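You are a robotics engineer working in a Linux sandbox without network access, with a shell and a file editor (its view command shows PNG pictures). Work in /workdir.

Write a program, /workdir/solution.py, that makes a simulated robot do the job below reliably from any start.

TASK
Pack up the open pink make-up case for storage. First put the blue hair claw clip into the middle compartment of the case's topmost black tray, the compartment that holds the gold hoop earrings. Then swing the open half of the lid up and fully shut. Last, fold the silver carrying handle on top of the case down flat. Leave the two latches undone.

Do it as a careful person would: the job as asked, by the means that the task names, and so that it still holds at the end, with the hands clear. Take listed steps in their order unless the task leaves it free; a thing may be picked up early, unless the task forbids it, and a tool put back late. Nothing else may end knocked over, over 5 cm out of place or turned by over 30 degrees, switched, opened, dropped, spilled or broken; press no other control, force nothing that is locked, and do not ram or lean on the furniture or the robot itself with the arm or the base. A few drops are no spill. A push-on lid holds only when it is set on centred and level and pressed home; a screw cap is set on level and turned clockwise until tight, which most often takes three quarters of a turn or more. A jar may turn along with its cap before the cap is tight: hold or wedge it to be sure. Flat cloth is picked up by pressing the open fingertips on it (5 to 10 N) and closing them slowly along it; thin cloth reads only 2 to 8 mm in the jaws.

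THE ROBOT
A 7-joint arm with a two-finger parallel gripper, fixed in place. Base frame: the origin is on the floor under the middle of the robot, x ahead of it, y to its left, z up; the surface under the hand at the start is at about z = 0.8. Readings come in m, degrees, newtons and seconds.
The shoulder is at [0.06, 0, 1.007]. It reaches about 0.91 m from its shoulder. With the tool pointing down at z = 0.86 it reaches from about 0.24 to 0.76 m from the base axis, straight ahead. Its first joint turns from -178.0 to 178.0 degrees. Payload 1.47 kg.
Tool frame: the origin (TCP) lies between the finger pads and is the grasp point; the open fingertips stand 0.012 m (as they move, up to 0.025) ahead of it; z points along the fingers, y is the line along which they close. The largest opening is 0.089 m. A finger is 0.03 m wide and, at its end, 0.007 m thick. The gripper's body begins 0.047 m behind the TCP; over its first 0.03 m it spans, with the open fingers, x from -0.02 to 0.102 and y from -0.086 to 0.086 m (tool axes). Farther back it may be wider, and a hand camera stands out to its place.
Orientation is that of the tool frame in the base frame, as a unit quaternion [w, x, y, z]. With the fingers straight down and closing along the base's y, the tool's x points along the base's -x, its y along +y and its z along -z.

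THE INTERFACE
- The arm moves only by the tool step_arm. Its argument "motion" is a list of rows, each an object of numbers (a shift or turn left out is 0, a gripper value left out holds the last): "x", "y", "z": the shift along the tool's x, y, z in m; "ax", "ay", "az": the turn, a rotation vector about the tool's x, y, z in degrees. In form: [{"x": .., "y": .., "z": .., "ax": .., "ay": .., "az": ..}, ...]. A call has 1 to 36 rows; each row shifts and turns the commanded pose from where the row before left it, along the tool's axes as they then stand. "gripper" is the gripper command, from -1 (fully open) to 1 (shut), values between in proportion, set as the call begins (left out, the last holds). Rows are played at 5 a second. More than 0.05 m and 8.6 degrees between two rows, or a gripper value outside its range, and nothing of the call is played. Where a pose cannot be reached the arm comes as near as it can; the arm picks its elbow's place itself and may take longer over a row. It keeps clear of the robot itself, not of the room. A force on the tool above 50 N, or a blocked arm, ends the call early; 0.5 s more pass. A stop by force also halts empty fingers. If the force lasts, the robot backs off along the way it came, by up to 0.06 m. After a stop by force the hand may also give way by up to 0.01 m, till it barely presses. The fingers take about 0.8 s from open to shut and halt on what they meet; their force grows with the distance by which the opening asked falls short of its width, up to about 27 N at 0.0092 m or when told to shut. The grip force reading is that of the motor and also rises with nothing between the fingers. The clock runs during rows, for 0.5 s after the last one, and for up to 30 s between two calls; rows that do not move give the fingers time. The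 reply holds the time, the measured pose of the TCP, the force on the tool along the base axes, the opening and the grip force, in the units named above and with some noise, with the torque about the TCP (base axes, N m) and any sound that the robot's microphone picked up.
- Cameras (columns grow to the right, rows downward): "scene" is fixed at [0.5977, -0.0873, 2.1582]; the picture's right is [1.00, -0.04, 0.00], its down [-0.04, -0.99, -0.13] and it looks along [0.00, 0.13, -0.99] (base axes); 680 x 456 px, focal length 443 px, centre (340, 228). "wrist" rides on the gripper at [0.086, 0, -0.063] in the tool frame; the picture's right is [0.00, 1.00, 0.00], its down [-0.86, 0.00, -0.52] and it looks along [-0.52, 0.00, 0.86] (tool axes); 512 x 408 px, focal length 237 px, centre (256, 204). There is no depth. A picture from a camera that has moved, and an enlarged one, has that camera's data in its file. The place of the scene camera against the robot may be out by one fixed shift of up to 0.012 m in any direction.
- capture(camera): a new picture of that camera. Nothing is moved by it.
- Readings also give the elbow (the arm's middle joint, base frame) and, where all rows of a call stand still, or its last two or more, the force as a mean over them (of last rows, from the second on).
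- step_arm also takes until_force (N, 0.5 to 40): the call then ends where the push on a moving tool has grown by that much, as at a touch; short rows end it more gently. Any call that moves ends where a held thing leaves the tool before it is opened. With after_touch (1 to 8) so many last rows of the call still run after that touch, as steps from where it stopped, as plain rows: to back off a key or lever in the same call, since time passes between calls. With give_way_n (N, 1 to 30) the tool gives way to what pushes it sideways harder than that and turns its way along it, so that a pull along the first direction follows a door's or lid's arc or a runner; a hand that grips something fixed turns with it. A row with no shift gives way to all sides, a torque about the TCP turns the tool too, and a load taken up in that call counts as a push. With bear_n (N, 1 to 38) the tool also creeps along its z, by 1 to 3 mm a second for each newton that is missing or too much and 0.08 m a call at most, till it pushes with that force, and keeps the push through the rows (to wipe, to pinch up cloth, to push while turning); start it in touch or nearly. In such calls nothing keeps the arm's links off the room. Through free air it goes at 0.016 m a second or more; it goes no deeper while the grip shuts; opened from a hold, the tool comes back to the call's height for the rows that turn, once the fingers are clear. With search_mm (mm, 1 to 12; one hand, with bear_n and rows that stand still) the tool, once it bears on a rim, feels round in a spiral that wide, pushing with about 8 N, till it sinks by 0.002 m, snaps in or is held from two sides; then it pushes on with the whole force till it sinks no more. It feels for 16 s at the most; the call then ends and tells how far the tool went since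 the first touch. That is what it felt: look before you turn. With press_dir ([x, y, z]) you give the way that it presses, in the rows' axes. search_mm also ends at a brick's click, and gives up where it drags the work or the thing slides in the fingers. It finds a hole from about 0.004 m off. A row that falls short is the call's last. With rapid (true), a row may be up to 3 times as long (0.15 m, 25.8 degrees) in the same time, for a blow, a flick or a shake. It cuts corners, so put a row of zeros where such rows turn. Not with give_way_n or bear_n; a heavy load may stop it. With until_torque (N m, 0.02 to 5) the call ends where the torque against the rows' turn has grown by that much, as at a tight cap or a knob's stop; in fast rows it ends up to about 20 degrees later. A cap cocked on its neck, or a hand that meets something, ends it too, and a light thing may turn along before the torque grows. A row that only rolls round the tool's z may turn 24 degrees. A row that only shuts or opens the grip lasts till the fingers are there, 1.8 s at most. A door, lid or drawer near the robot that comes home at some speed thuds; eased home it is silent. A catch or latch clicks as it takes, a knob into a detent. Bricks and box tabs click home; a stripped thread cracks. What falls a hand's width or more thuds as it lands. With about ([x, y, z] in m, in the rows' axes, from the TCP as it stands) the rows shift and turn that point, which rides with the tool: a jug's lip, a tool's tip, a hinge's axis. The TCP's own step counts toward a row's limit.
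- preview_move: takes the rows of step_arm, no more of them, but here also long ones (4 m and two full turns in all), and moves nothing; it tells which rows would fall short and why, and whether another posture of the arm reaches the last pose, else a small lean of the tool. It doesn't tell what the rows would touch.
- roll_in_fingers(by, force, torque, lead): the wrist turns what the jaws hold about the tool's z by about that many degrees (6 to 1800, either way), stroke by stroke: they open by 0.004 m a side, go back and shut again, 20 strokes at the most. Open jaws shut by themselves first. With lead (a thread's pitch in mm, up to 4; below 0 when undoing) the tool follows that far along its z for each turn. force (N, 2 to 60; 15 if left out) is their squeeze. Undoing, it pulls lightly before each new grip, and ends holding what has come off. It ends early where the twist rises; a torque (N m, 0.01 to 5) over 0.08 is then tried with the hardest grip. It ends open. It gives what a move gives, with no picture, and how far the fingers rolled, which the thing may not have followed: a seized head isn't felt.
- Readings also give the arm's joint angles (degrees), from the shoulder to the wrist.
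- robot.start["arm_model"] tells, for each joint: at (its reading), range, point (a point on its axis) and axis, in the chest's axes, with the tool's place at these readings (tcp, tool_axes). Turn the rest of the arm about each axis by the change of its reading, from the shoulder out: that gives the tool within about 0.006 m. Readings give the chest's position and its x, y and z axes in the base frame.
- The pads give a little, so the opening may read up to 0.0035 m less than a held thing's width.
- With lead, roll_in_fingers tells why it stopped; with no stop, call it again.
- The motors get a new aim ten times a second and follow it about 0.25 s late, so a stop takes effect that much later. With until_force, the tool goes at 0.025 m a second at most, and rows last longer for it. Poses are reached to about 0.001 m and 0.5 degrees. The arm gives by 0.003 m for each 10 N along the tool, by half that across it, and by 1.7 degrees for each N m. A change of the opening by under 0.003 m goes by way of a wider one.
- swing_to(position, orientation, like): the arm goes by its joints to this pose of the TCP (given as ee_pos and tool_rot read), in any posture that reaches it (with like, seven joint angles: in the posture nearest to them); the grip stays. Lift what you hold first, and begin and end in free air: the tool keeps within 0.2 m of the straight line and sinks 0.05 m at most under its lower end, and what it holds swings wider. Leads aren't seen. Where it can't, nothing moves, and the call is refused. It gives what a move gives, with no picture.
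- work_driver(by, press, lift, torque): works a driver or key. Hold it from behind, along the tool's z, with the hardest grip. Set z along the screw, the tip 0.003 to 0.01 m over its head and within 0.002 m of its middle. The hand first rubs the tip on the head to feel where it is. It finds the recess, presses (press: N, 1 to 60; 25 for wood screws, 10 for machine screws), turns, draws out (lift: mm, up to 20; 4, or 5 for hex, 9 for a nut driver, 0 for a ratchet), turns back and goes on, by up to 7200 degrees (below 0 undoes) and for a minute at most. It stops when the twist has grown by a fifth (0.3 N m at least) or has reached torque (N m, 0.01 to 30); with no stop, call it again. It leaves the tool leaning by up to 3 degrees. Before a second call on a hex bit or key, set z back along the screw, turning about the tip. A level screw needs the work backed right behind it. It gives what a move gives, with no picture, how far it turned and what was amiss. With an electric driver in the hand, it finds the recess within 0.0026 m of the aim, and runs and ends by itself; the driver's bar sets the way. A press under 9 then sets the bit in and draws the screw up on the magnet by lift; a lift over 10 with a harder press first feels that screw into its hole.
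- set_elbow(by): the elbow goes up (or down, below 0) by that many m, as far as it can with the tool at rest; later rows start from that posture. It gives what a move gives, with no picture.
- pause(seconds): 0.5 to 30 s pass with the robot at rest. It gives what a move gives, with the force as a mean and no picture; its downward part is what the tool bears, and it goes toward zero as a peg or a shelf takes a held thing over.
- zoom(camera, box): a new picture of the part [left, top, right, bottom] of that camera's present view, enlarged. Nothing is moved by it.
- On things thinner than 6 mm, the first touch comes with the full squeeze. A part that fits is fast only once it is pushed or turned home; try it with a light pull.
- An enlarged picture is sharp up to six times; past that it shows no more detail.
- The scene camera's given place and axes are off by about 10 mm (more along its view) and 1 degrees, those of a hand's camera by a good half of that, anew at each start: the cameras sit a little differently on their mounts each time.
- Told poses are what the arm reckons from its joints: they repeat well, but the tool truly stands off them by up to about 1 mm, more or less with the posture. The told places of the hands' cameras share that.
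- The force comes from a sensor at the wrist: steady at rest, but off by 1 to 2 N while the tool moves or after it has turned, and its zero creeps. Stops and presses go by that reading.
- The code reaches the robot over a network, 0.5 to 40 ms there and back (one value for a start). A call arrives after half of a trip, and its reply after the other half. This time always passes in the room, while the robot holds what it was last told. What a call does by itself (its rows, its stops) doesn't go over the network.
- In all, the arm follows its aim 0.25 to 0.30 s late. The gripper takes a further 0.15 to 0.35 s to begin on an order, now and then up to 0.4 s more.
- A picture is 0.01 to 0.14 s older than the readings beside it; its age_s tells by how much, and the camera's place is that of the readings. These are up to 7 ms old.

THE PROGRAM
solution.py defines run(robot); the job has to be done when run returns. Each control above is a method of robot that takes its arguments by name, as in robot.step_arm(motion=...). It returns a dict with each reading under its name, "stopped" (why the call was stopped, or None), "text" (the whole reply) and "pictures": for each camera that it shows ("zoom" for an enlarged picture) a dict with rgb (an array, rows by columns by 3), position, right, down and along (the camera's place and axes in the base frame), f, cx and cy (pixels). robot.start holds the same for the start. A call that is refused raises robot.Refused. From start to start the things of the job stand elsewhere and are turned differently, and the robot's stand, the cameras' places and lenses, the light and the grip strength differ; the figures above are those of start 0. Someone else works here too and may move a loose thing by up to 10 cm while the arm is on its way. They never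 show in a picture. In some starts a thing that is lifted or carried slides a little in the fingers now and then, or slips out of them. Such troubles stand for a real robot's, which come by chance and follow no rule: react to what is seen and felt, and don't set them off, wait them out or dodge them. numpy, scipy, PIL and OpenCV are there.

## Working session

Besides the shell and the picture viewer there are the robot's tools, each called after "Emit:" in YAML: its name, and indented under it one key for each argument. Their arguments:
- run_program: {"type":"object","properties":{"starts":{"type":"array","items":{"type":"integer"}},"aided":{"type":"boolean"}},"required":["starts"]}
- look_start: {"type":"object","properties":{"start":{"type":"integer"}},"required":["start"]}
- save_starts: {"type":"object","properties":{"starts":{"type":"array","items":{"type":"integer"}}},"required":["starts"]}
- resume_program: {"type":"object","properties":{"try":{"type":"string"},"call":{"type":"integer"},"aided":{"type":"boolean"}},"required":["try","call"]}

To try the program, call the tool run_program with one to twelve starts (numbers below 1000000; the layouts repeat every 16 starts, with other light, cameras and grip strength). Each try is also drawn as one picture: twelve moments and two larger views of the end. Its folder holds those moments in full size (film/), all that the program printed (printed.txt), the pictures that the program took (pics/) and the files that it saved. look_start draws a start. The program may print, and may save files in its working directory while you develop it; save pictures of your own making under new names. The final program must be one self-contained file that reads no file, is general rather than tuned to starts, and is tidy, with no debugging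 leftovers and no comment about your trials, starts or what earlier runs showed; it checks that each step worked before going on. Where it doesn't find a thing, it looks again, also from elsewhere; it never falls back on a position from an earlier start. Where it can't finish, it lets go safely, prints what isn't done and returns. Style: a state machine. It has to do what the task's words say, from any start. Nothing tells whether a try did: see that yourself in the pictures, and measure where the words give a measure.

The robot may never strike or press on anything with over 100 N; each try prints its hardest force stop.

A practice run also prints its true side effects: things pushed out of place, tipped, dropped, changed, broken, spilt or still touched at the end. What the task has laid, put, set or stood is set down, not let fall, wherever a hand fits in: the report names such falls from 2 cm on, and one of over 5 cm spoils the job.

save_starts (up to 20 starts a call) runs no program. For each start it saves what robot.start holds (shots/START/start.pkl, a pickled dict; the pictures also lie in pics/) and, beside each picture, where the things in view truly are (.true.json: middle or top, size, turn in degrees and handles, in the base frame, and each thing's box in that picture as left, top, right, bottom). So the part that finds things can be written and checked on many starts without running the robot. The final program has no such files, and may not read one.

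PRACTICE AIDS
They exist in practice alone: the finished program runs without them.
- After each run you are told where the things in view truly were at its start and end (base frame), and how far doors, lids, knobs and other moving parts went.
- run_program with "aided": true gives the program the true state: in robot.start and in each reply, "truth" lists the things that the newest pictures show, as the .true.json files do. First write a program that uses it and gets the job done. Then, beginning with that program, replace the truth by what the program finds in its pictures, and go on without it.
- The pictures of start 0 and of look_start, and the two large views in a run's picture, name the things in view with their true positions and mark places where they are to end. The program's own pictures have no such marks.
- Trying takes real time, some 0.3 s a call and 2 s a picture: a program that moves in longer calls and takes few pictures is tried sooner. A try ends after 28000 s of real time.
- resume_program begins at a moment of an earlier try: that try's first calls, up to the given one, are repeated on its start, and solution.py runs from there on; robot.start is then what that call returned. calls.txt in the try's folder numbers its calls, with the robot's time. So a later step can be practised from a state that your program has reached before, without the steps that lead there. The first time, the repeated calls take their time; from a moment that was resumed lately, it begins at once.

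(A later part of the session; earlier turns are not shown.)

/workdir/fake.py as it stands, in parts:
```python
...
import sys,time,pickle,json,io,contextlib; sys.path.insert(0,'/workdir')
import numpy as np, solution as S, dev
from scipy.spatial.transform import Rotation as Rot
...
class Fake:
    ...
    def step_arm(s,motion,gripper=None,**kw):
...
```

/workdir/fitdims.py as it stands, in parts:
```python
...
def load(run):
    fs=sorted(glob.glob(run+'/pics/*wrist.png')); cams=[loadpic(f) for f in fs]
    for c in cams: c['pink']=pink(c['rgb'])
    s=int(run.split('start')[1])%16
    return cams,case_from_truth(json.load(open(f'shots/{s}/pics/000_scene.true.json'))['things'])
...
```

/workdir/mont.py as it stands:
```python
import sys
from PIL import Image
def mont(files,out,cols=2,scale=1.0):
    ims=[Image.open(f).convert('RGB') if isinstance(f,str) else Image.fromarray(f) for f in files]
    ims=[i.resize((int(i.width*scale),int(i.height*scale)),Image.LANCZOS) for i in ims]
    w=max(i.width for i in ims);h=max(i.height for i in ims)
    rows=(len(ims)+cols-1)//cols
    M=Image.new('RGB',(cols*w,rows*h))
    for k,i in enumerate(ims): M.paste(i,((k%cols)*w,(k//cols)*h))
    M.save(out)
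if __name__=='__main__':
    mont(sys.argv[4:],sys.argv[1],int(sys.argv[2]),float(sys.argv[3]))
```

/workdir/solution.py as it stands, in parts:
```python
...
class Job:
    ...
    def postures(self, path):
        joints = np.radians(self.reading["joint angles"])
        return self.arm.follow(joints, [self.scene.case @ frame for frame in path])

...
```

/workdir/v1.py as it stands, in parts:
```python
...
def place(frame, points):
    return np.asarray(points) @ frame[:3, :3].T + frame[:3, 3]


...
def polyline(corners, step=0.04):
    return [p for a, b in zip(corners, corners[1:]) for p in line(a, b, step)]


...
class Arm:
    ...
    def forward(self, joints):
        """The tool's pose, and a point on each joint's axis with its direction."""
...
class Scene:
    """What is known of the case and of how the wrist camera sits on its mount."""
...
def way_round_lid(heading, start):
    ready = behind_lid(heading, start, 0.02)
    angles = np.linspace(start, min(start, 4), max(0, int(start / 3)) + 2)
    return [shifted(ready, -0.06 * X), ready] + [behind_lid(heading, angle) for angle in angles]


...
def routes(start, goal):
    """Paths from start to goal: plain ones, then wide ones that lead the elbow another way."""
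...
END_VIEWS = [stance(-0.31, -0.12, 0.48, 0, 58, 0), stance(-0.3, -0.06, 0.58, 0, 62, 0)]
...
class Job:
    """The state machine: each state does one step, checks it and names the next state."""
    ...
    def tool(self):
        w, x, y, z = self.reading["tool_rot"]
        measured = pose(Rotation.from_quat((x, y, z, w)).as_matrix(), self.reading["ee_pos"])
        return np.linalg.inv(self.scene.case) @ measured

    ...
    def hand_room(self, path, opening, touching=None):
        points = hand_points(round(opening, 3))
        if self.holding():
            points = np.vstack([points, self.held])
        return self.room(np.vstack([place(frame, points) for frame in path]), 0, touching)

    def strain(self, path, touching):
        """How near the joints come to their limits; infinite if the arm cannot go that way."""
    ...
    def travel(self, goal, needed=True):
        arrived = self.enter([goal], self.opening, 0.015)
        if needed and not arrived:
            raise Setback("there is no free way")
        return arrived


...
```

Emit:
run_program:
  starts: [17,20,21,23,28,29]

```text
start 17: the program ran to its end; ended at 141 s after 72 calls; force stops 0; side effects: none; picture: runs/010_start17/film.png
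truly, at the start (base frame, m): hair claw clip middle [0.366, -0.072, 0.816], turned 128.0 degrees; lift-out tray jewellery compartment top [0.672, 0.17, 1.121], turned 0.0 degrees; make-up case plain lid middle [0.672, -0.151, 0.992], turned to 92.0 degrees (shut 0.0, open 92.0); make-up case handle middle [0.672, 0.191, 1.324], turned to 0.0 degrees (shut 0.0, open 88.0); blotting sheet box middle [0.553, 0.136, 1.132], turned -1.0 degrees; make-up case left latch middle [0.532, 0.206, 1.288], turned to 120.0 degrees (shut 0.0, open 120.0); nail gem box middle [0.553, 0.204, 1.132], turned 1.0 degrees; eyeshadow palette lid middle [0.606, 0.108, 1.052], turned to -0.0 degrees (shut 0.0, open 120.0); eyeshadow palette middle [0.606, 0.108, 1.043], turned 1.0 degrees; hoop earring middle [0.677, 0.133, 1.123], turned 10.0 degrees; lift-out tray middle [0.672, 0.17, 1.144], turned 0.0 degrees; hoop earring middle [0.668, 0.201, 1.123], turned -90.0 degrees; earring card middle [0.672, 0.198, 1.121], turned 14.0 degrees; make-up case upper plain-side tray middle [0.672, 0.107, 1.045], slid to 0.0 (shut 0.0, open 0.115); make-up case handle lid middle [0.672, 0.268, 1.14], turned to -0.0 degrees (shut 0.0, open 92.0); hair claw jaw middle [0.356, -0.08, 0.814], turned to -0.0 degrees (shut 0.0, open 50.0)
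truly, at the end (base frame, m): make-up case plain lid middle [0.672, 0.071, 1.139], turned to -0.0 degrees (shut 0.0, open 92.0); make-up case handle middle [0.672, 0.247, 1.27], turned to 88.0 degrees (shut 0.0, open 88.0); make-up case left latch middle [0.532, 0.206, 1.288], turned to 120.0 degrees (shut 0.0, open 120.0); lift-out tray middle [0.672, 0.17, 1.144], turned 0.0 degrees; make-up case handle lid middle [0.672, 0.268, 1.14], turned to -0.0 degrees (shut 0.0, open 92.0)
truly, parts that move: make-up case plain lid turns from 0 (shut) to 92 (open) degrees: 92 at the start, -0 to 92 on the way, -0 at the end; make-up case handle turns from 0 (shut) to 88 (open) degrees: 0 at the start, 0 to 88 on the way, 88 at the end; make-up case left latch turns from 0 (shut) to 120 (open) degrees: 120 at the start, 120 to 120 on the way, 120 at the end; eyeshadow palette lid turns from 0 (shut) to 120 (open) degrees: -0 at the start, -0 to -0 on the way, -0 at the end; make-up case upper plain-side tray slides from 0 (shut) to 115 (open) mm: 0 at the start, 0 to 0 on the way, 0 at the end; make-up case handle lid turns from 0 (shut) to 92 (open) degrees: -0 at the start, -0 to -0 on the way, -0 at the end; hair claw jaw turns from 0 (shut) to 50 (open) degrees: -0 at the start, -0 to -0 on the way, -0 at the end; make-up case upper handle-side tray slides from 0 (shut) to 115 (open) mm: 0 at the start, 0 to 0 on the way, 0 at the end
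STATE survey 0.0 [78.0, -44.0, -31.0, 98.0, -24.0, 119.0, -138.0]
survey [  8  71 111   0 107]
STATE measure 1.2 [78.0, -34.0, -26.0, 72.0, -21.0, 137.0, -140.0]
measure [0.6714, 0.1685, 0.8002, -0.1308, 91.9342, 0.0036, -0.0037, 0.0108, 0.0503, 0.2735, -0.4254] [ 64 180 202   0 193]
STATE seek_clip 16.8 [-1.0, -57.0, 12.0, 120.0, 3.0, 71.0, 100.0]
clip [-0.3125 -0.2472  0.016 ] 129 1.77
STATE reach_clip 24.1 [27.0, -37.0, 7.0, 114.0, -4.0, 90.0, 33.0]
grasp 5 [ -0.  -0. -51.] 0.05
clip [-0.3095 -0.2472  0.016 ] 129 1.46
STATE pick_clip 29.4 [4.0, -30.0, -18.0, 156.0, -11.0, 54.0, 46.0]
grip 0.0241
STATE stow_clip 38.2 [5.0, -30.0, -18.0, 155.0, -11.0, 53.0, 47.0]
confirm [ 0.001  -0.0006  0.     -0.0853  0.    ] [ 0  0 14  0  0]
touch [-0.0004 -0.0002  0.0019] True [-0.1, 0.3, 0.8]
STATE seek_clip 59.2 [11.0, 8.0, -20.0, 79.0, 47.0, 72.0, 112.0]
clip [ 0.0171 -0.0029  0.337 ] 54 1.29
STATE check_lid 67.5 [19.0, -18.0, -15.0, 105.0, 18.0, 46.0, -30.0]
lid [ 0.6715  0.1683  0.8002 -0.1863 91.6333] [ 5 44 13  0 33]
STATE shut_lid 70.0 [0.0, -67.0, 7.0, 139.0, 1.0, 50.0, 7.0]
swept [0.1, -0.1, -0.2]
home [ 0.0002  0.0006 -0.0009] True [0.1, -0.4, -0.1]
STATE check_lid 106.2 [13.0, -66.0, -17.0, 158.0, 2.0, 17.0, -18.0]
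lid [ 0.6716  0.1681  0.8002 -0.1052  0.049 ] [ 8 43  8 23 55]
STATE check_handle 108.0 [-1.0, -67.0, 8.0, 139.0, 2.0, 50.0, 6.0]
handle 0
STATE fold_handle 111.7 [37.0, -24.0, -25.0, 101.0, 26.0, 45.0, -40.0]
swept (45, 70) [0.1, 0.1, 0.0]
home [-0.0001 -0.0001 -0.0036] True [0.2, -0.2, 0.8]
STATE check_handle 135.2 [56.0, 0.0, -37.0, 72.0, 0.0, 59.0, -63.0]
handle 85.25
The case is packed.

start 20: the program ran to its end; ended at 299 s after 112 calls; force stops 0; side effects: none; picture: runs/010_start20/film.png
truly, at the start (base frame, m): hair claw clip middle [0.385, -0.135, 0.816], turned -129.0 degrees; lift-out tray jewellery compartment top [0.525, -0.426, 1.121], turned -45.0 degrees; make-up case plain lid middle [0.298, -0.653, 0.992], turned to 92.0 degrees (shut 0.0, open 92.0); make-up case handle middle [0.54, -0.411, 1.324], turned to 0.0 degrees (shut 0.0, open 88.0); make-up case left latch middle [0.451, -0.301, 1.288], turned to 120.0 degrees (shut 0.0, open 120.0); nail gem box middle [0.465, -0.317, 1.132], turned -44.0 degrees
truly, at the end (base frame, m): hair claw clip middle [0.535, -0.434, 1.141], turned -173.0 degrees; lift-out tray jewellery compartment top [0.525, -0.426, 1.121], turned -45.0 degrees; make-up case plain lid middle [0.298, -0.653, 0.992], turned to 92.0 degrees (shut 0.0, open 92.0); make-up case handle middle [0.54, -0.411, 1.324], turned to 0.0 degrees (shut 0.0, open 88.0); make-up case left latch middle [0.451, -0.301, 1.288], turned to 120.0 degrees (shut 0.0, open 120.0); blotting sheet box middle [0.416, -0.366, 1.132], turned -46.0 degrees; nail gem box middle [0.465, -0.317, 1.132], turned -44.0 degrees; eyeshadow palette lid middle [0.434, -0.423, 1.052], turned to -0.0 degrees (shut 0.0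, open 120.0); lift-out tray middle [0.525, -0.426, 1.144], turned -45.0 degrees; eyeshadow palette middle [0.434, -0.423, 1.043], turned -44.0 degrees; hoop earring middle [0.502, -0.455, 1.123], turned -35.0 degrees; hoop earring middle [0.544, -0.401, 1.123], turned -135.0 degrees; earring card middle [0.544, -0.406, 1.121], turned -31.0 degrees; hair claw jaw middle [0.536, -0.446, 1.138], turned to -0.0 degrees (shut 0.0, open 50.0); make-up case handle lid middle [0.594, -0.356, 1.14], turned to -0.0 degrees (shut 0.0, open 92.0)
truly, parts that move: make-up case plain lid turns from 0 (shut) to 92 (open) degrees: 92 at the start, 92 to 92 on the way, 92 at the end; make-up case handle turns from 0 (shut) to 88 (open) degrees: 0 at the start, 0 to 0 on the way, 0 at the end; make-up case left latch turns from 0 (shut) to 120 (open) degrees: 120 at the start, 120 to 120 on the way, 120 at the end; eyeshadow palette lid turns from 0 (shut) to 120 (open) degrees: -0 at the start, -0 to -0 on the way, -0 at the end; make-up case handle lid turns from 0 (shut) to 92 (open) degrees: -0 at the start, -0 to -0 on the way, -0 at the end; make-up case upper plain-side tray slides from 0 (shut) to 115 (open) mm: 0 at the start, 0 to 0 on the way, 0 at the end; make-up case upper handle-side tray slides from 0 (shut) to 115 (open) mm: 0 at the start, 0 to 0 on the way, 0 at the end; hair claw jaw turns from 0 (shut) to 50 (open) degrees: -0 at the start, -0 to -0 on the way, -0 at the end
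.0, -20.0, -54.0, 144.0, -21.0, 50.0, 142.0]
survey [ 8 33 68  0 26]
STATE measure 75.1 [3.0, -18.0, -25.0, 67.0, -10.0, 129.0, 148.0]
measure [0.5249, -0.426, 0.7999, -44.8456, 92.0469, 0.006, 0.0024, 0.0167, -0.2267, -0.0693, 0.7712] [ 52 112 158   0  84]
STATE stow_clip 95.5 [28.0, -71.0, -16.0, 117.0, -56.0, 99.0, 127.0]
confirm [ 0.0003 -0.0005  0.     -0.0079  0.    ] [ 0  0 13  0  0]
touch [-0.0001 -0.0001  0.0014] True [0.2, 0.4, 0.0]
STATE seek_clip 116.6 [72.0, -58.0, -74.0, 61.0, -33.0, 80.0, 140.0]
clip [ 0.0181 -0.0034  0.337 ] 231 1.22
STATE check_lid 125.1 [56.0, -70.0, -48.0, 91.0, -67.0, 79.0, 4.0]
lid [  0.5239  -0.4266   0.7999 -45.1311  91.305 ] [ 7 40 13  0 46]
STATE shut_lid 128.6 [23.0, -85.0, -20.0, 131.0, -66.0, 85.0, 34.0]
shut_lid: the lid is out of reach
STATE check_lid 132.0 [23.0, -85.0, -20.0, 131.0, -66.0, 85.0, 34.0]
lid [  0.5247  -0.4266   0.7999 -45.0638  91.709 ] [ 5 44 10  0 37]
STATE shut_lid 152.7 [22.0, -85.0, -20.0, 131.0, -66.0, 85.0, 35.0]
shut_lid: the lid is out of reach
STATE check_lid 155.3 [22.0, -85.0, -20.0, 131.0, -66.0, 85.0, 35.0]
lid [  0.5248  -0.426    0.7999 -44.9376  91.8872] [ 7 44  9  0 37]
STATE shut_lid 175.6 [23.0, -85.0, -20.0, 131.0, -66.0, 85.0, 34.0]
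shut_lid: the lid is out of reach
STATE check_lid 178.2 [23.0, -85.0, -20.0, 131.0, -66.0, 85.0, 34.0]
lid [  0.5247  -0.4262   0.7999 -45.0006  91.5205] [ 7 44 10  0 40]
STATE shut_lid 198.1 [23.0, -85.0, -20.0, 131.0, -66.0, 85.0, 34.0]
shut_lid: the lid is out of reach
STATE check_lid 200.7 [23.0, -85.0, -20.0, 131.0, -66.0, 85.0, 34.0]
lid [  0.5247  -0.4261   0.7999 -44.9639  91.5992] [ 7 44  9  0 30]
STATE shut_lid 220.3 [23.0, -85.0, -20.0, 130.0, -65.0, 86.0, 35.0]
shut_lid: the lid is out of reach
STATE check_lid 222.9 [23.0, -85.0, -20.0, 130.0, -65.0, 86.0, 35.0]
lid [  0.524   -0.4266   0.7999 -45.1429  91.3087] [ 7 43  8  0 36]
STATE shut_lid 240.6 [23.0, -85.0, -20.0, 131.0, -66.0, 85.0, 35.0]
shut_lid: the lid is out of reach
STATE check_lid 243.0 [23.0, -85.0, -20.0, 131.0, -66.0, 85.0, 35.0]
lid [  0.5241  -0.4264   0.7999 -45.0828  91.1384] [ 5 43 10  0 36]
STATE shut_lid 258.2 [23.0, -85.0, -20.0, 131.0, -66.0, 85.0, 35.0]
shut_lid: the lid is out of reach
STATE check_lid 260.6 [23.0, -85.0, -20.0, 131.0, -66.0, 85.0, 35.0]
lid [  0.5242  -0.4264   0.7999 -45.0951  91.1981] [ 3 44 10  0 38]
STATE shut_lid 278.6 [23.0, -85.0, -20.0, 131.0, -66.0, 85.0, 35.0]
shut_lid: the lid is out of reach
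Not done: lid shut, handle folded

start 21: the program ran to its end; ended at 161 s after 73 calls; force stops 0; side effects: none; picture: runs/010_start21/film.png
truly, at the start (base frame, m): hair claw clip middle [0.3, 0.024, 0.816], turned 149.0 degrees; lift-out tray jewellery compartment top [0.672, 0.17, 1.121], turned 0.0 degrees; make-up case plain lid middle [0.672, -0.151, 0.992], turned to 92.0 degrees (shut 0.0, open 92.0); make-up case handle middle [0.672, 0.191, 1.324], turned to 0.0 degrees (shut 0.0, open 88.0); blotting sheet box middle [0.553, 0.136, 1.132], turned -1.0 degrees; make-up case left latch middle [0.532, 0.206, 1.288], turned to 120.0 degrees (shut 0.0, open 120.0); nail gem box middle [0.553, 0.204, 1.132], turned 1.0 degrees; eyeshadow palette lid middle [0.606, 0.108, 1.052], turned to -0.0 degrees (shut 0.0, open 120.0); eyeshadow palette middle [0.606, 0.108, 1.043], turned 1.0 degrees; hoop earring middle [0.677, 0.133, 1.123], turned 10.0 degrees; lift-out tray middle [0.672, 0.17, 1.144], turned 0.0 degrees; earring card middle [0.672, 0.198, 1.121], turned 14.0 degrees; make-up case upper plain-side tray middle [0.672, 0.107, 1.045], slid to 0.0 (shut 0.0, open 0.115); make-up case handle lid middle [0.672, 0.268, 1.14], turned to -0.0 degrees (shut 0.0, open 92.0); make-up case lower plain-side tray middle [0.672, 0.107, 0.981], slid to 0.0 (shut 0.0, open 0.115); make-up case upper handle-side tray middle [0.672, 0.232, 1.045], slid to 0.0 (shut 0.0, open 0.115)
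truly, at the end (base frame, m): lift-out tray jewellery compartment top [0.672, 0.17, 1.121], turned 0.0 degrees; make-up case plain lid middle [0.672, 0.071, 1.139], turned to -0.0 degrees (shut 0.0, open 92.0); make-up case handle middle [0.672, 0.247, 1.27], turned to 88.0 degrees (shut 0.0, open 88.0); make-up case left latch middle [0.532, 0.206, 1.288], turned to 120.0 degrees (shut 0.0, open 120.0); lift-out tray middle [0.672, 0.17, 1.144], turned 0.0 degrees; make-up case handle lid middle [0.672, 0.268, 1.14], turned to -0.0 degrees (shut 0.0, open 92.0)
truly, parts that move: make-up case plain lid turns from 0 (shut) to 92 (open) degrees: 92 at the start, -0 to 92 on the way, -0 at the end; make-up case handle turns from 0 (shut) to 88 (open) degrees: 0 at the start, 0 to 88 on the way, 88 at the end; make-up case left latch turns from 0 (shut) to 120 (open) degrees: 120 at the start, 120 to 120 on the way, 120 at the end; eyeshadow palette lid turns from 0 (shut) to 120 (open) degrees: -0 at the start, -0 to -0 on the way, -0 at the end; make-up case upper plain-side tray slides from 0 (shut) to 115 (open) mm: 0 at the start, 0 to 0 on the way, 0 at the end; make-up case handle lid turns from 0 (shut) to 92 (open) degrees: -0 at the start, -0 to -0 on the way, -0 at the end; make-up case lower plain-side tray slides from 0 (shut) to 115 (open) mm: 0 at the start, 0 to 0 on the way, 0 at the end; make-up case upper handle-side tray slides from 0 (shut) to 115 (open) mm: 0 at the start, 0 to 0 on the way, 0 at the end
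STATE survey 0.0 [103.0, -37.0, -53.0, 83.0, -33.0, 118.0, -140.0]
survey [  3  77 112   0 100]
STATE measure 1.7 [91.0, -36.0, -27.0, 71.0, -24.0, 139.0, -130.0]
measure [0.6726, 0.171, 0.8011, 0.0474, 92.2445, 0.0007, -0.003, 0.0003, 0.2957, -0.1345, -0.1299] [ 58 193 204   0 186]
STATE seek_clip 17.3 [17.0, -54.0, 6.0, 120.0, -12.0, 72.0, 112.0]
clip [-0.3747 -0.1516  0.016 ] 150 1.53
STATE reach_clip 24.7 [46.0, -36.0, -3.0, 113.0, -12.0, 92.0, 42.0]
grasp 18 [  0.   0. 150.] 0.05
clip [-0.3765 -0.1508  0.016 ] 327 1.5
STATE pick_clip 36.1 [69.0, -78.0, -55.0, 159.0, -53.0, 91.0, -98.0]
grip 0.024
STATE stow_clip 45.3 [69.0, -78.0, -54.0, 159.0, -53.0, 91.0, -98.0]
confirm [ 0.0016 -0.0012  0.     -0.1909  0.    ] [ 0  0 16  0  0]
touch [-0.0004 -0.001   0.0029] True [-0.2, -0.1, 0.4]
STATE seek_clip 73.1 [47.0, 15.0, -66.0, 78.0, 60.0, 79.0, 107.0]
clip [ 0.0183 -0.0036  0.337 ] 228 1.27
STATE check_lid 81.5 [64.0, -28.0, -47.0, 105.0, -14.0, 45.0, -8.0]
lid [6.72500e-01 1.70800e-01 8.01100e-01 2.23000e-02 9.19696e+01] [14 49 12  0 31]
STATE shut_lid 84.1 [30.0, -65.0, -4.0, 137.0, -31.0, 57.0, 32.0]
swept [0.0, -0.6, -0.2]
home [-0.0005 -0.0014 -0.0002] True [-0.1, -0.7, 0.2]
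STATE check_lid 125.1 [1.0, -63.0, -6.0, 156.0, 31.0, 21.0, -39.0]
lid [0.6724 0.1708 0.8011 0.0903 0.167 ] [16 49 11 26 55]
STATE check_handle 126.9 [-16.0, -69.0, 13.0, 138.0, 21.0, 53.0, -9.0]
handle 0
STATE fold_handle 130.8 [12.0, -21.0, -8.0, 100.0, 41.0, 50.0, -49.0]
swept (45, 70) [0.0, 0.0, -0.4]
home [-0.0009  0.     -0.0022] True [0.3, -0.4, 1.0]
STATE check_handle 154.6 [26.0, 1.0, -7.0, 71.0, 0.0, 60.0, -62.0]
handle 86.75
The case is packed.

start 23: the program ran to its end; ended at 150 s after 72 calls; force stops 0; side effects: none; picture: runs/010_start23/film.png
truly, at the start (base frame, m): hair claw clip middle [0.202, -0.269, 0.816], turned -167.0 degrees; lift-out tray jewellery compartment top [0.525, -0.426, 1.121], turned -45.0 degrees; make-up case plain lid middle [0.298, -0.653, 0.992], turned to 92.0 degrees (shut 0.0, open 92.0); make-up case handle middle [0.54, -0.411, 1.324], turned to 0.0 degrees (shut 0.0, open 88.0); make-up case left latch middle [0.451, -0.301, 1.288], turned to 120.0 degrees (shut 0.0, open 120.0); nail gem box middle [0.465, -0.317, 1.132], turned -44.0 degrees; blotting sheet box middle [0.416, -0.366, 1.132], turned -46.0 degrees
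truly, at the end (base frame, m): make-up case plain lid middle [0.455, -0.496, 1.139], turned to -0.0 degrees (shut 0.0, open 92.0); make-up case handle middle [0.579, -0.371, 1.27], turned to 88.0 degrees (shut 0.0, open 88.0); make-up case left latch middle [0.451, -0.301, 1.288], turned to 120.0 degrees (shut 0.0, open 120.0); lift-out tray middle [0.525, -0.426, 1.144], turned -45.0 degrees; make-up case handle lid middle [0.594, -0.356, 1.14], turned to -0.0 degrees (shut 0.0, open 92.0)
truly, parts that move: make-up case plain lid turns from 0 (shut) to 92 (open) degrees: 92 at the start, -0 to 92 on the way, -0 at the end; make-up case handle turns from 0 (shut) to 88 (open) degrees: 0 at the start, 0 to 88 on the way, 88 at the end; make-up case left latch turns from 0 (shut) to 120 (open) degrees: 120 at the start, 120 to 120 on the way, 120 at the end; eyeshadow palette lid turns from 0 (shut) to 120 (open) degrees: -0 at the start, -0 to -0 on the way, -0 at the end; make-up case handle lid turns from 0 (shut) to 92 (open) degrees: -0 at the start, -0 to -0 on the way, -0 at the end; make-up case upper plain-side tray slides from 0 (shut) to 115 (open) mm: 0 at the start, 0 to 0 on the way, 0 at the end; make-up case upper handle-side tray slides from 0 (shut) to 115 (open) mm: 0 at the start, 0 to 0 on the way, 0 at the end; hair claw jaw turns from 0 (shut) to 50 (open) degrees: -0 at the start, -0 to -0 on the way, -0 at the end
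STATE survey 0.0 [52.0, -35.0, -21.0, 100.0, -13.0, 112.0, -150.0]
survey [ 10  73 100   0   1]
STATE measure 1.3 [52.0, -28.0, -19.0, 74.0, -12.0, 132.0, -152.0]
measure [0.5244, -0.4265, 0.8012, -45.1825, 92.2844, 0.0014, -0.0031, 0.0001, 0.2038, -0.7154, -0.4054] [ 64 190 190   0  88]
STATE seek_clip 18.5 [-34.0, -56.0, -10.0, 121.0, -11.0, 70.0, 92.0]
clip [-0.3336 -0.1208  0.016 ] 57 1.39
STATE reach_clip 25.8 [-4.0, -47.0, -15.0, 118.0, -18.0, 94.0, 26.0]
grasp 7 [  -0.    0. -123.] 0.05
clip [-0.3347 -0.1239  0.016 ] 237 1.27
STATE pick_clip 33.2 [-42.0, -28.0, -18.0, 153.0, -10.0, 54.0, 116.0]
grip 0.0239
STATE stow_clip 42.5 [-43.0, -27.0, -18.0, 153.0, -10.0, 54.0, 115.0]
confirm [-0.001  -0.0038 -0.     -0.4099  0.    ] [ 0  0 18  0  0]
touch [0.0009 0.0002 0.0083] True [0.0, 0.0, 0.6]
STATE seek_clip 60.5 [-40.0, 26.0, -46.0, 57.0, 68.0, 97.0, 101.0]
clip [0.0243 0.0051 0.3415] 69 1.23
STATE check_lid 68.9 [-21.0, -11.0, -38.0, 95.0, 29.0, 56.0, -48.0]
lid [  0.525   -0.427    0.8012 -45.1751  92.5032] [13 49 13  0 29]
STATE shut_lid 71.9 [-40.0, -63.0, -15.0, 136.0, -7.0, 48.0, -8.0]
swept [0.1, 0.1, 0.0]
home [ 0.0004 -0.0021 -0.0016] True [-0.8, -0.3, 0.0]
STATE check_lid 112.7 [-52.0, -48.0, -22.0, 142.0, 47.0, 34.0, -71.0]
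lid [  0.5244  -0.4273   0.8012 -45.1872   0.3305] [12 50 11 26 55]
STATE check_handle 115.6 [-40.0, -63.0, -15.0, 137.0, -8.0, 48.0, -7.0]
handle 0
STATE fold_handle 119.5 [16.0, -31.0, -55.0, 90.0, 16.0, 56.0, -45.0]
swept (45, 70) [0.2, 0.0, 0.0]
home [-0.0013 -0.0003 -0.0024] True [0.0, -0.1, 0.8]
STATE check_handle 143.8 [45.0, -8.0, -81.0, 72.0, 2.0, 62.0, -76.0]
handle 86.75
The case is packed.

start 28: the program ran to its end; ended at 164 s after 73 calls; force stops 0; side effects: none; picture: runs/010_start28/film.png
truly, at the start (base frame, m): hair claw clip middle [0.305, -0.029, 0.816], turned -39.0 degrees; lift-out tray jewellery compartment top [0.631, -0.32, 1.121], turned -45.0 degrees; make-up case plain lid middle [0.404, -0.547, 0.992], turned to 92.0 degrees (shut 0.0, open 92.0); make-up case handle middle [0.646, -0.305, 1.324], turned to 0.0 degrees (shut 0.0, open 88.0); make-up case left latch middle [0.557, -0.195, 1.288], turned to 120.0 degrees (shut 0.0, open 120.0); nail gem box middle [0.571, -0.211, 1.132], turned -44.0 degrees; blotting sheet box middle [0.523, -0.26, 1.132], turned -46.0 degrees; eyeshadow palette lid middle [0.54, -0.317, 1.052], turned to -0.0 degrees (shut 0.0, open 120.0); hair claw jaw middle [0.314, -0.019, 0.814], turned to -0.0 degrees (shut 0.0, open 50.0); eyeshadow palette middle [0.54, -0.317, 1.043], turned -44.0 degrees; hoop earring middle [0.65, -0.295, 1.123], turned -135.0 degrees; lift-out tray middle [0.631, -0.32, 1.144], turned -45.0 degrees; mascara middle [0.52, -0.336, 0.984], turned 131.0 degrees; earring card middle [0.651, -0.3, 1.121], turned -31.0 degrees
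truly, at the end (base frame, m): make-up case plain lid middle [0.561, -0.39, 1.139], turned to -0.0 degrees (shut 0.0, open 92.0); make-up case handle middle [0.686, -0.265, 1.27], turned to 88.0 degrees (shut 0.0, open 88.0); make-up case left latch middle [0.557, -0.195, 1.288], turned to 120.0 degrees (shut 0.0, open 120.0); lift-out tray middle [0.631, -0.32, 1.144], turned -45.0 degrees; make-up case handle lid middle [0.7, -0.25, 1.14], turned to -0.0 degrees (shut 0.0, open 92.0)
truly, parts that move: make-up case plain lid turns from 0 (shut) to 92 (open) degrees: 92 at the start, -0 to 92 on the way, -0 at the end; make-up case handle turns from 0 (shut) to 88 (open) degrees: 0 at the start, 0 to 88 on the way, 88 at the end; make-up case left latch turns from 0 (shut) to 120 (open) degrees: 120 at the start, 120 to 120 on the way, 120 at the end; eyeshadow palette lid turns from 0 (shut) to 120 (open) degrees: -0 at the start, -0 to -0 on the way, -0 at the end; hair claw jaw turns from 0 (shut) to 50 (open) degrees: -0 at the start, -0 to -0 on the way, -0 at the end; make-up case handle lid turns from 0 (shut) to 92 (open) degrees: -0 at the start, -0 to -0 on the way, -0 at the end; make-up case upper plain-side tray slides from 0 (shut) to 115 (open) mm: 0 at the start, 0 to 0 on the way, 0 at the end; make-up case right latch turns from 0 (shut) to 120 (open) degrees: 120 at the start, 120 to 120 on the way, 120 at the end
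STATE survey 0.0 [90.0, -54.0, -32.0, 96.0, -33.0, 128.0, -132.0]
survey [  9  74 112   0  48]
STATE measure 1.3 [89.0, -39.0, -27.0, 71.0, -27.0, 142.0, -135.0]
measure [0.6318, -0.3199, 0.7999, -44.9071, 91.9654, 0.0035, -0.0095, -0.0096, 0.142, 0.3481, -0.0178] [ 72 188 208   0 121]
STATE seek_clip 18.5 [23.0, -51.0, -12.0, 117.0, -46.0, 86.0, 141.0]
clip [-0.4358 -0.0182  0.016 ] 6 1.35
STATE reach_clip 25.9 [51.0, -43.0, -29.0, 110.0, -34.0, 102.0, 64.0]
grasp 11 [ 0. -0.  6.] 0.05
clip [-0.435  -0.0178  0.016 ] 6 1.28
STATE pick_clip 31.5 [45.0, -62.0, -46.0, 162.0, -41.0, 75.0, 71.0]
grip 0.024
STATE stow_clip 40.8 [45.0, -61.0, -47.0, 161.0, -41.0, 75.0, 70.0]
confirm [-0.0006 -0.001   0.     -0.1914  0.    ] [ 0  0 17  0  0]
touch [0.0003 0.0004 0.0019] True [0.4, -0.1, 0.5]
STATE seek_clip 63.1 [73.0, -32.0, -95.0, 77.0, -1.0, 60.0, 136.0]
clip [ 0.0153 -0.0069  0.3415] 48 1.28
STATE check_lid 71.6 [50.0, -47.0, -57.0, 100.0, -50.0, 57.0, 13.0]
lid [  0.6316  -0.3201   0.7999 -44.9799  91.7498] [16 46  9  0 33]
STATE shut_lid 74.2 [15.0, -65.0, -12.0, 134.0, -55.0, 72.0, 49.0]
swept [0.2, 0.2, -0.1]
home [-0.0003 -0.0008 -0.0003] True [-0.1, -0.7, 0.6]
STATE check_lid 117.1 [-36.0, -59.0, -10.0, 156.0, 19.0, 15.0, -29.0]
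lid [  0.6315  -0.3201   0.7999 -44.9346   0.0546] [17 44  7 29 55]
STATE check_handle 119.8 [-28.0, -61.0, 1.0, 137.0, -19.0, 50.0, 22.0]
handle 0
STATE fold_handle 123.7 [19.0, -28.0, -42.0, 99.0, 8.0, 41.0, -29.0]
swept (45, 70) [0.4, -0.2, -0.1]
home [-0.0017 -0.     -0.002 ] True [0.0, -0.2, -0.2]
STATE check_handle 157.3 [91.0, -20.0, -92.0, 65.0, -36.0, 66.0, -46.0]
handle 85.25
The case is packed.

start 29: the program ran to its end; ended at 149 s after 72 calls; force stops 0; side effects: none; picture: runs/010_start29/film.png
truly, at the start (base frame, m): hair claw clip middle [0.325, 0.06, 0.816], turned 37.0 degrees; lift-out tray jewellery compartment top [0.672, 0.27, 1.121], turned 0.0 degrees; make-up case plain lid middle [0.672, -0.051, 0.992], turned to 92.0 degrees (shut 0.0, open 92.0); make-up case handle middle [0.672, 0.291, 1.324], turned to 0.0 degrees (shut 0.0, open 88.0); blotting sheet box middle [0.553, 0.236, 1.132], turned -1.0 degrees; make-up case left latch middle [0.532, 0.306, 1.288], turned to 120.0 degrees (shut 0.0, open 120.0); nail gem box middle [0.553, 0.304, 1.132], turned 1.0 degrees; eyeshadow palette lid middle [0.606, 0.208, 1.052], turned to -0.0 degrees (shut 0.0, open 120.0); eyeshadow palette middle [0.606, 0.208, 1.043], turned 1.0 degrees; hoop earring middle [0.677, 0.233, 1.123], turned 10.0 degrees; lift-out tray middle [0.672, 0.27, 1.144], turned 0.0 degrees; make-up case upper plain-side tray middle [0.672, 0.207, 1.045], slid to 0.0 (shut 0.0, open 0.115); hoop earring middle [0.668, 0.301, 1.123], turned -90.0 degrees; earring card middle [0.672, 0.298, 1.121], turned 14.0 degrees; make-up case lower plain-side tray middle [0.672, 0.207, 0.981], slid to 0.0 (shut 0.0, open 0.115); make-up case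 handle lid middle [0.672, 0.368, 1.14], turned to -0.0 degrees (shut 0.0, open 92.0)
truly, at the end (base frame, m): make-up case plain lid middle [0.672, 0.171, 1.139], turned to -0.0 degrees (shut 0.0, open 92.0); make-up case handle middle [0.672, 0.347, 1.27], turned to 88.0 degrees (shut 0.0, open 88.0); make-up case left latch middle [0.532, 0.306, 1.288], turned to 120.0 degrees (shut 0.0, open 120.0); lift-out tray middle [0.672, 0.27, 1.144], turned 0.0 degrees; make-up case handle lid middle [0.672, 0.368, 1.14], turned to -0.0 degrees (shut 0.0, open 92.0)
truly, parts that move: make-up case plain lid turns from 0 (shut) to 92 (open) degrees: 92 at the start, -0 to 92 on the way, -0 at the end; make-up case handle turns from 0 (shut) to 88 (open) degrees: 0 at the start, 0 to 88 on the way, 88 at the end; make-up case left latch turns from 0 (shut) to 120 (open) degrees: 120 at the start, 120 to 120 on the way, 120 at the end; eyeshadow palette lid turns from 0 (shut) to 120 (open) degrees: -0 at the start, -0 to -0 on the way, -0 at the end; make-up case upper plain-side tray slides from 0 (shut) to 115 (open) mm: 0 at the start, 0 to 0 on the way, 0 at the end; make-up case lower plain-side tray slides from 0 (shut) to 115 (open) mm: 0 at the start, 0 to 0 on the way, 0 at the end; make-up case handle lid turns from 0 (shut) to 92 (open) degrees: -0 at the start, -0 to -0 on the way, -0 at the end; make-up case upper handle-side tray slides from 0 (shut) to 115 (open) mm: 0 at the start, 0 to 0 on the way, 0 at the end
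STATE survey 0.0 [83.0, -21.0, -48.0, 84.0, -16.0, 109.0, -148.0]
survey [  9  72 111   0 109]
STATE measure 1.6 [76.0, -30.0, -24.0, 73.0, -17.0, 134.0, -137.0]
measure [0.6718, 0.2694, 0.8016, -0.1317, 92.1374, 0.0017, 0.0005, 0.0098, 0.2975, 0.7907, -0.2587] [ 64 188 203   0 200]
STATE seek_clip 17.2 [6.0, -49.0, 22.0, 113.0, -2.0, 72.0, 117.0]
clip [-0.3497 -0.205   0.016 ] 36 1.54
STATE reach_clip 24.3 [30.0, -24.0, 16.0, 104.0, -4.0, 89.0, 46.0]
grasp 11 [ 0. -0. 36.] 0.05
clip [-0.348  -0.2044  0.016 ] 39 1.47
STATE pick_clip 29.9 [31.0, -41.0, -18.0, 161.0, -14.0, 59.0, -12.0]
grip 0.0239
STATE stow_clip 39.2 [32.0, -40.0, -19.0, 161.0, -14.0, 58.0, -11.0]
confirm [ 0.0014 -0.0023  0.     -0.1965  0.    ] [ 0  0 14  0  0]
touch [-0.0005  0.0003  0.0017] True [-0.1, -0.3, 0.3]
STATE seek_clip 62.0 [17.0, 7.0, -13.0, 81.0, 42.0, 62.0, 121.0]
clip [ 0.0118 -0.0066  0.337 ] 207 1.34
STATE check_lid 70.4 [24.0, -15.0, -8.0, 104.0, 8.0, 41.0, -13.0]
lid [ 6.71900e-01  2.70000e-01  8.01600e-01 -1.65000e-02  9.19087e+01] [ 8 45 15  0 34]
STATE shut_lid 72.9 [10.0, -60.0, 17.0, 134.0, -10.0, 50.0, 28.0]
swept [0.4, 0.0, 0.2]
home [ 0.0009 -0.0014 -0.0013] True [-0.2, -0.8, 0.0]
STATE check_lid 113.1 [5.0, -62.0, 9.0, 158.0, 24.0, 15.0, -16.0]
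lid [0.6719 0.2708 0.8016 0.113  0.3818] [ 8 42 12 24 52]
STATE check_handle 115.3 [-4.0, -64.0, 22.0, 134.0, 7.0, 50.0, 16.0]
handle 0
STATE fold_handle 119.1 [24.0, -18.0, -6.0, 100.0, 30.0, 40.0, -34.0]
swept (45, 70) [0.4, -0.1, 0.0]
home [-0.0005 -0.0004 -0.0024] True [0.1, 0.1, 0.6]
STATE check_handle 143.1 [42.0, 10.0, -15.0, 60.0, -5.0, 62.0, -53.0]
handle 88.5
The case is packed.
```

```bash
cd /workdir && head -22 runs/010_start20/printed.txt; ls runs/010_start20/pics | grep png | head -16 | tr '\n' ' '; python3 mont.py /tmp/m.png 2 1 $(ls runs/010_start20/pics/*wrist.png | sed -n 9p) $(ls runs/010_start23/pics/*wrist.png | sed -n 9p)
```

```text
STATE survey 0.0 [61.0, -36.0, -24.0, 100.0, -15.0, 113.0, -145.0]
survey [ 0 53 91  0  0]
STATE measure 1.3 [61.0, -29.0, -21.0, 73.0, -14.0, 133.0, -147.0]
measure [0.5249, -0.4262, 0.8002, -44.8654, 91.9528, 0.0047, 0.0018, 0.0169, -0.2948, 0.0882, 0.7805] [ 58 164 178   0  84]
STATE seek_clip 18.5 [-21.0, -58.0, -14.0, 118.0, -20.0, 74.0, 99.0]
clip [-0.2981  0.1059  0.016 ] 93 1.36
STATE reach_clip 26.2 [9.0, -50.0, -20.0, 118.0, -25.0, 98.0, 33.0]
grasp 3 [ -0.  -0. -87.] 0.05
clip [-0.2972  0.1049  0.016 ] 276 1.39
STATE pick_clip 32.6 [-7.0, -17.0, -15.0, 145.0, -5.0, 51.0, 114.0]
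grip 0.0241
STATE stow_clip 41.9 [-5.0, -17.0, -18.0, 145.0, -6.0, 51.0, 114.0]
confirm [-0.0011 -0.0016  0.     -0.2935  0.    ] [ 0  0 11  0  0]
stow_clip: the case is no longer where it was
STATE survey 44.5 [-23.0, -13.0, -26.0, 144.0, -8.0, 48.0, 132.0]
survey [ 8 32 67  0 26]
STATE measure 47.9 [-21.0, -16.0, -11.0, 67.0, -4.0, 128.0, 141.0]
measure [0.5251, -0.4262, 0.7999, -44.8505, 92.0166, 0.0058, 0.0023, 0.0169, -0.2192, -0.0256, 0.7687] [ 49 106 160   0  88]
STATE stow_clip 68.0 [-2.0, -63.0, -17.0, 120.0, -35.0, 79.0, 112.0]
confirm [-0.0003 -0.0007  0.     -0.1831  0.    ] [ 0  0 11  0  0]
stow_clip: the case is no longer where it was
STATE survey 72.0 [6.0, -20.0, -54.0, 144.0, -21.0, 50.0, 142.0]
000_scene.png 000_wrist.png 001_scene.png 002_wrist.png 004_scene.png 005_wrist.png 009_wrist.png 012_wrist.png 016_wrist.png 021_wrist.png 022_zoom.png 027_wrist.png 028_zoom.png 037_wrist.png 038_scene.png 039_wrist.png 
```

View /tmp/m.png

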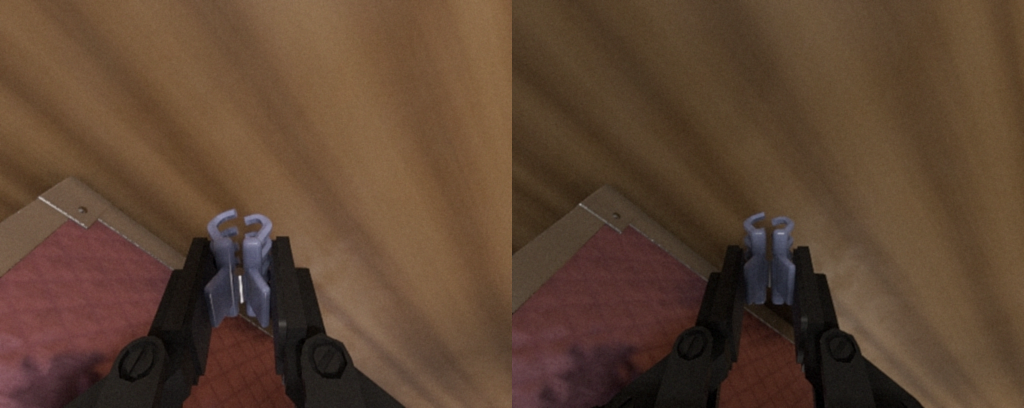

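```bash
cd /workdir && cat > /tmp/t1.py <<'E'
import sys; sys.path.insert(0,'/workdir')
import numpy as np, solution as S, fake
np.set_printoptions(precision=2,suppress=True,linewidth=170)
r=fake.Fake(4); j=fake.Job(r); j.log=[]
j.scene=S.Scene([*r.C[:3,3],r.yaw,92,0,0,0,0,0,0])
print('range',np.degrees(j.arm.low),np.degrees(j.arm.high))
Ci=np.linalg.inv(r.C)
for q in ([23,-85,-20,131,-66,85,34],[-40,-63,-15,136,-7,48,-8]):
    r.q=np.radians(q); j.reading=r.step_arm([{}])
    M,P,A=j.arm.forward(r.q); print('elbow',S.place(Ci,P[3]),'wrist',S.place(Ci,P[5]),'sh',S.place(Ci,P[1]))
    way=S.way_round_lid(30,92)
    for k,path in enumerate(S.routes(j.tool,way[0])):
        if k>9: break
        full=path+S.polyline(way); ps=j.postures(full); n=len(full)
        while ps is None: n-=1; ps=j.postures(full[:n])
        print(k,len(path),len(full),n,np.degrees(ps[-1]).round(),round(j.strain(ps,'lid'),1),round(j.hand_room(path,0),3),S.place(Ci,j.arm.forward(ps[min(n,len(path))-1])[1][3]))
E
python3 /tmp/t1.py; grep -n "" runs/010_start20/calls.txt | sed -n 84,100p
```

```text
range [-172. -113. -172.    0. -172.  -92. -172.] [172. 115. 172. 172. 172. 175. 172.]
elbow [-0.72 -0.3   0.28] wrist [-0.55 -0.16  0.56] sh [-0.63 -0.03  0.21]
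0 12 46 3 [  21. -112.  -32.  142.  -74.   81.   17.] 10.5 0.035 [-0.72 -0.3   0.14]
1 54 88 28 [  -4. -113.  -64.  143.  -64.   56.  171.] 13.9 0.035 [-0.81 -0.25  0.11]
2 13 47 4 [  21. -113.  -31.  142.  -73.   82.   17.] 11.1 0.036 [-0.72 -0.3   0.14]
3 55 89 29 [  -5. -113.  -64.  144.  -63.   57.  171.] 13.9 0.036 [-0.81 -0.24  0.11]
4 14 48 2 [  21. -104.  -26.  140.  -70.   83.   24.] 6.8 0.038 [-0.73 -0.31  0.18]
5 56 90 29 [ -14. -113.  -66.  146.  -56.   57.  171.] 13.9 0.038 [-0.84 -0.21  0.11]
6 15 49 3 [  21. -105.  -25.  140.  -69.   84.   23.] 7.2 0.038 [-0.73 -0.31  0.18]
7 57 91 20 [  -0. -113.  -45.  147.  -63.   68.  128.] 11.8 0.038 [-0.81 -0.25  0.13]
8 15 49 6 [  23. -111.  -32.  138.  -73.   81.   14.] 10.3 0.034 [-0.71 -0.31  0.14]
9 56 90 30 [  -3. -108.  -61.  141.  -60.   55.  172.] 11.4 0.035 [-0.81 -0.25  0.14]
elbow [-0.87 -0.06  0.38] wrist [-0.56 -0.11  0.55] sh [-0.63 -0.03  0.21]
0 12 46 46 [-13. -54. -47. 142.  -8.  15. -30.] 2.9 0.035 [-0.8  -0.27  0.15]
1 54 88 46 [-58.  30. -64. 123.  93. 109. 168.] 2.8 0.035 [-0.48 -0.11  0.45]
2 13 47 47 [-12. -54. -47. 142.  -9.  15. -30.] 3.2 0.036 [-0.8  -0.27  0.15]
3 55 89 47 [-59.  30. -64. 123.  93. 109. 168.] 2.8 0.036 [-0.48 -0.11  0.45]
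4 14 48 48 [-12. -55. -48. 141. -12.  15. -27.] 3.4 0.038 [-0.8  -0.27  0.14]
5 56 90 47 [-66.  31. -65. 125.  86. 116. 169.] 2.9 0.038 [-0.49 -0.13  0.45]
6 15 49 49 [-11. -55. -48. 141. -13.  15. -27.] 3.8 0.038 [-0.8  -0.27  0.14]
7 57 91 48 [-66.  30. -65. 125.  86. 116. 169.] 2.9 0.038 [-0.49 -0.13  0.45]
8 15 49 49 [-13. -54. -47. 142.  -7.  15. -31.] 3.4 0.035 [-0.8  -0.27  0.16]
9 56 90 48 [-60.  27. -62. 123.  92. 107. 168.] 2.9 0.035 [-0.49 -0.11  0.46]
84:84 152.7 s step_arm
85:85 152.7 s capture
86:86 155.3 s step_arm
87:87 174.6 s preview_move
88:88 175.6 s step_arm
89:89 175.6 s capture
90:90 178.2 s step_arm
91:91 197.1 s preview_move
92:92 198.1 s step_arm
93:93 198.1 s capture
94:94 200.7 s step_arm
95:95 219.4 s preview_move
96:96 220.3 s step_arm
97:97 220.4 s capture
98:98 222.9 s step_arm
99:99 239.7 s preview_move
100:100 240.6 s step_arm
```

```bash
cd /workdir && cp solution.py job.py && sed -i 's/import numpy as np, solution as S, dev/import numpy as np, job as S, dev/' fake.py && cat > solution.py <<'E'
import sys; sys.path.insert(0,'/workdir')
import numpy as np, pickle, job as S
def run(robot):
    st=robot.start
    if 'arm_model' not in st:
        base=pickle.load(open('/workdir/shots/4/start.pkl','rb'))
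        for k in ('arm_model','chest axes','chest position'): st.setdefault(k,base[k])
    j=S.Job(robot); j.scene=S.Scene([0.5249, -0.426, 0.7999, -44.8456, 92.0469, 0.006, 0.0024, 0.0167, -0.2267, -0.0693, 0.7712])
    def show(t): print(t,j.reading['time'],np.round(j.reading['joint angles']),S.place(np.linalg.inv(j.scene.case),j.reading['elbow']).round(2),j.tool[:3,3].round(3))
    show('start')
    j.travel(S.LOOKOUTS[1]); show('tray')
    for k in range(2):
        j.reading=robot.set_elbow(by=0.3); show('up'); print(j.reading['text'][:260])
    j.travel(S.END_VIEWS[0]); show('end')
    j.reading=robot.set_elbow(by=0.3); show('up')
    j.travel(S.LOOKOUTS[0]); show('desk')
    j.reading=robot.set_elbow(by=0.3); show('up')
E
```

```text
(no output)
```

Emit:
resume_program:
  try: "010_start20"
  call: 84

```text
start 20: the program ran to its end; ended at 165 s after 10 calls; force stops 0; side effects: none; picture: runs/011_start20/film.png
truly, at the start (base frame, m): hair claw clip middle [0.385, -0.135, 0.816], turned -129.0 degrees; lift-out tray jewellery compartment top [0.525, -0.426, 1.121], turned -45.0 degrees; make-up case plain lid middle [0.298, -0.653, 0.992], turned to 92.0 degrees (shut 0.0, open 92.0); make-up case handle middle [0.54, -0.411, 1.324], turned to 0.0 degrees (shut 0.0, open 88.0); make-up case left latch middle [0.451, -0.301, 1.288], turned to 120.0 degrees (shut 0.0, open 120.0); nail gem box middle [0.465, -0.317, 1.132], turned -44.0 degrees
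truly, at the end (base frame, m): hair claw clip middle [0.535, -0.434, 1.141], turned -173.0 degrees; lift-out tray jewellery compartment top [0.525, -0.426, 1.121], turned -45.0 degrees; make-up case plain lid middle [0.298, -0.653, 0.992], turned to 92.0 degrees (shut 0.0, open 92.0); make-up case handle middle [0.54, -0.411, 1.324], turned to 0.0 degrees (shut 0.0, open 88.0); make-up case left latch middle [0.451, -0.301, 1.288], turned to 120.0 degrees (shut 0.0, open 120.0); blotting sheet box middle [0.416, -0.366, 1.132], turned -46.0 degrees; nail gem box middle [0.465, -0.317, 1.132], turned -44.0 degrees; eyeshadow palette lid middle [0.434, -0.423, 1.052], turned to -0.0 degrees (shut 0.0, open 120.0); eyeshadow palette middle [0.434, -0.423, 1.043], turned -44.0 degrees; hoop earring middle [0.544, -0.401, 1.123], turned -135.0 degrees; lift-out tray middle [0.525, -0.426, 1.144], turned -45.0 degrees; earring card middle [0.544, -0.406, 1.121], turned -31.0 degrees; hoop earring middle [0.502, -0.455, 1.123], turned -35.0 degrees; make-up case handle lid middle [0.594, -0.356, 1.14], turned to -0.0 degrees (shut 0.0, open 92.0); hair claw jaw middle [0.536, -0.446, 1.138], turned to -0.0 degrees (shut 0.0, open 50.0); make-up case upper plain-side tray middle [0.48, -0.47, 1.045], slid to 0.0 (shut 0.0, open 0.115)
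truly, parts that move: make-up case plain lid turns from 0 (shut) to 92 (open) degrees: 92 at the start, 92 to 92 on the way, 92 at the end; make-up case handle turns from 0 (shut) to 88 (open) degrees: 0 at the start, 0 to 0 on the way, 0 at the end; make-up case left latch turns from 0 (shut) to 120 (open) degrees: 120 at the start, 120 to 120 on the way, 120 at the end; eyeshadow palette lid turns from 0 (shut) to 120 (open) degrees: -0 at the start, -0 to -0 on the way, -0 at the end; make-up case handle lid turns from 0 (shut) to 92 (open) degrees: -0 at the start, -0 to -0 on the way, -0 at the end; make-up case upper plain-side tray slides from 0 (shut) to 115 (open) mm: 0 at the start, 0 to 0 on the way, 0 at the end; hair claw jaw turns from 0 (shut) to 50 (open) degrees: -0 at the start, -0 to -0 on the way, -0 at the end; bronzer compact lid turns from 0 (shut) to 120 (open) degrees: -0 at the start, -0 to -0 on the way, -0 at the end
start 152.7 [ 22. -85. -20. 131. -66.  85.  35.] [-0.72 -0.3   0.28] [-0.311 -0.12   0.48 ]
tray 155.1 [ 57. -70. -48.  91. -67.  79.   4.] [-0.54 -0.28  0.34] [-0.08  -0.109  0.48 ]
up 157.1 [  6. -18. -57.  96.  14.  53. -40.] [-0.64 -0.1   0.49] [-0.08  -0.109  0.479]
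time: 157.1
ee_pos: [0.3917, -0.4468, 1.2791]
tool_rot: [0.074, 0.894, -0.154, 0.414]
force: [0.2, -4.5, -1.6]
torque: [0.38, -0.16, 0.41]
gripper_width: 0.0
grasp_force: 20.8
joint angles: [5.6, -18.4, -56.7, 95.9, 14.1, 52.7, -40.4]
elbow: [-0.0001, -0.05, 1
up 158.2 [ -9. -13. -47.  95.  24.  55. -46.] [-0.63 -0.08  0.5 ] [-0.08  -0.109  0.48 ]
time: 158.2
ee_pos: [0.3913, -0.4469, 1.2796]
tool_rot: [0.075, 0.894, -0.155, 0.414]
force: [0.2, -4.8, -1.6]
torque: [0.41, -0.16, 0.45]
gripper_width: 0.0
grasp_force: 20.4
joint angles: [-8.7, -13.2, -47.3, 95.3, 23.5, 54.8, -46.1]
elbow: [0.0219, -0.0332,
end 160.9 [-42. -63. -14. 137.  -5.  48. -10.] [-0.87 -0.05  0.39] [-0.31 -0.12  0.48]
up 161.8 [-42. -63. -14. 136.  -5.  48. -10.] [-0.87 -0.05  0.39] [-0.31 -0.12  0.48]
desk 164.0 [-38. -44.   0. 119.  -2.  90.   7.] [-0.8  -0.05  0.45] [-0.35   0.     0.399]
up 164.9 [-38. -44.   0. 119.  -2.  90.   7.] [-0.8  -0.05  0.45] [-0.35   0.     0.399]
```

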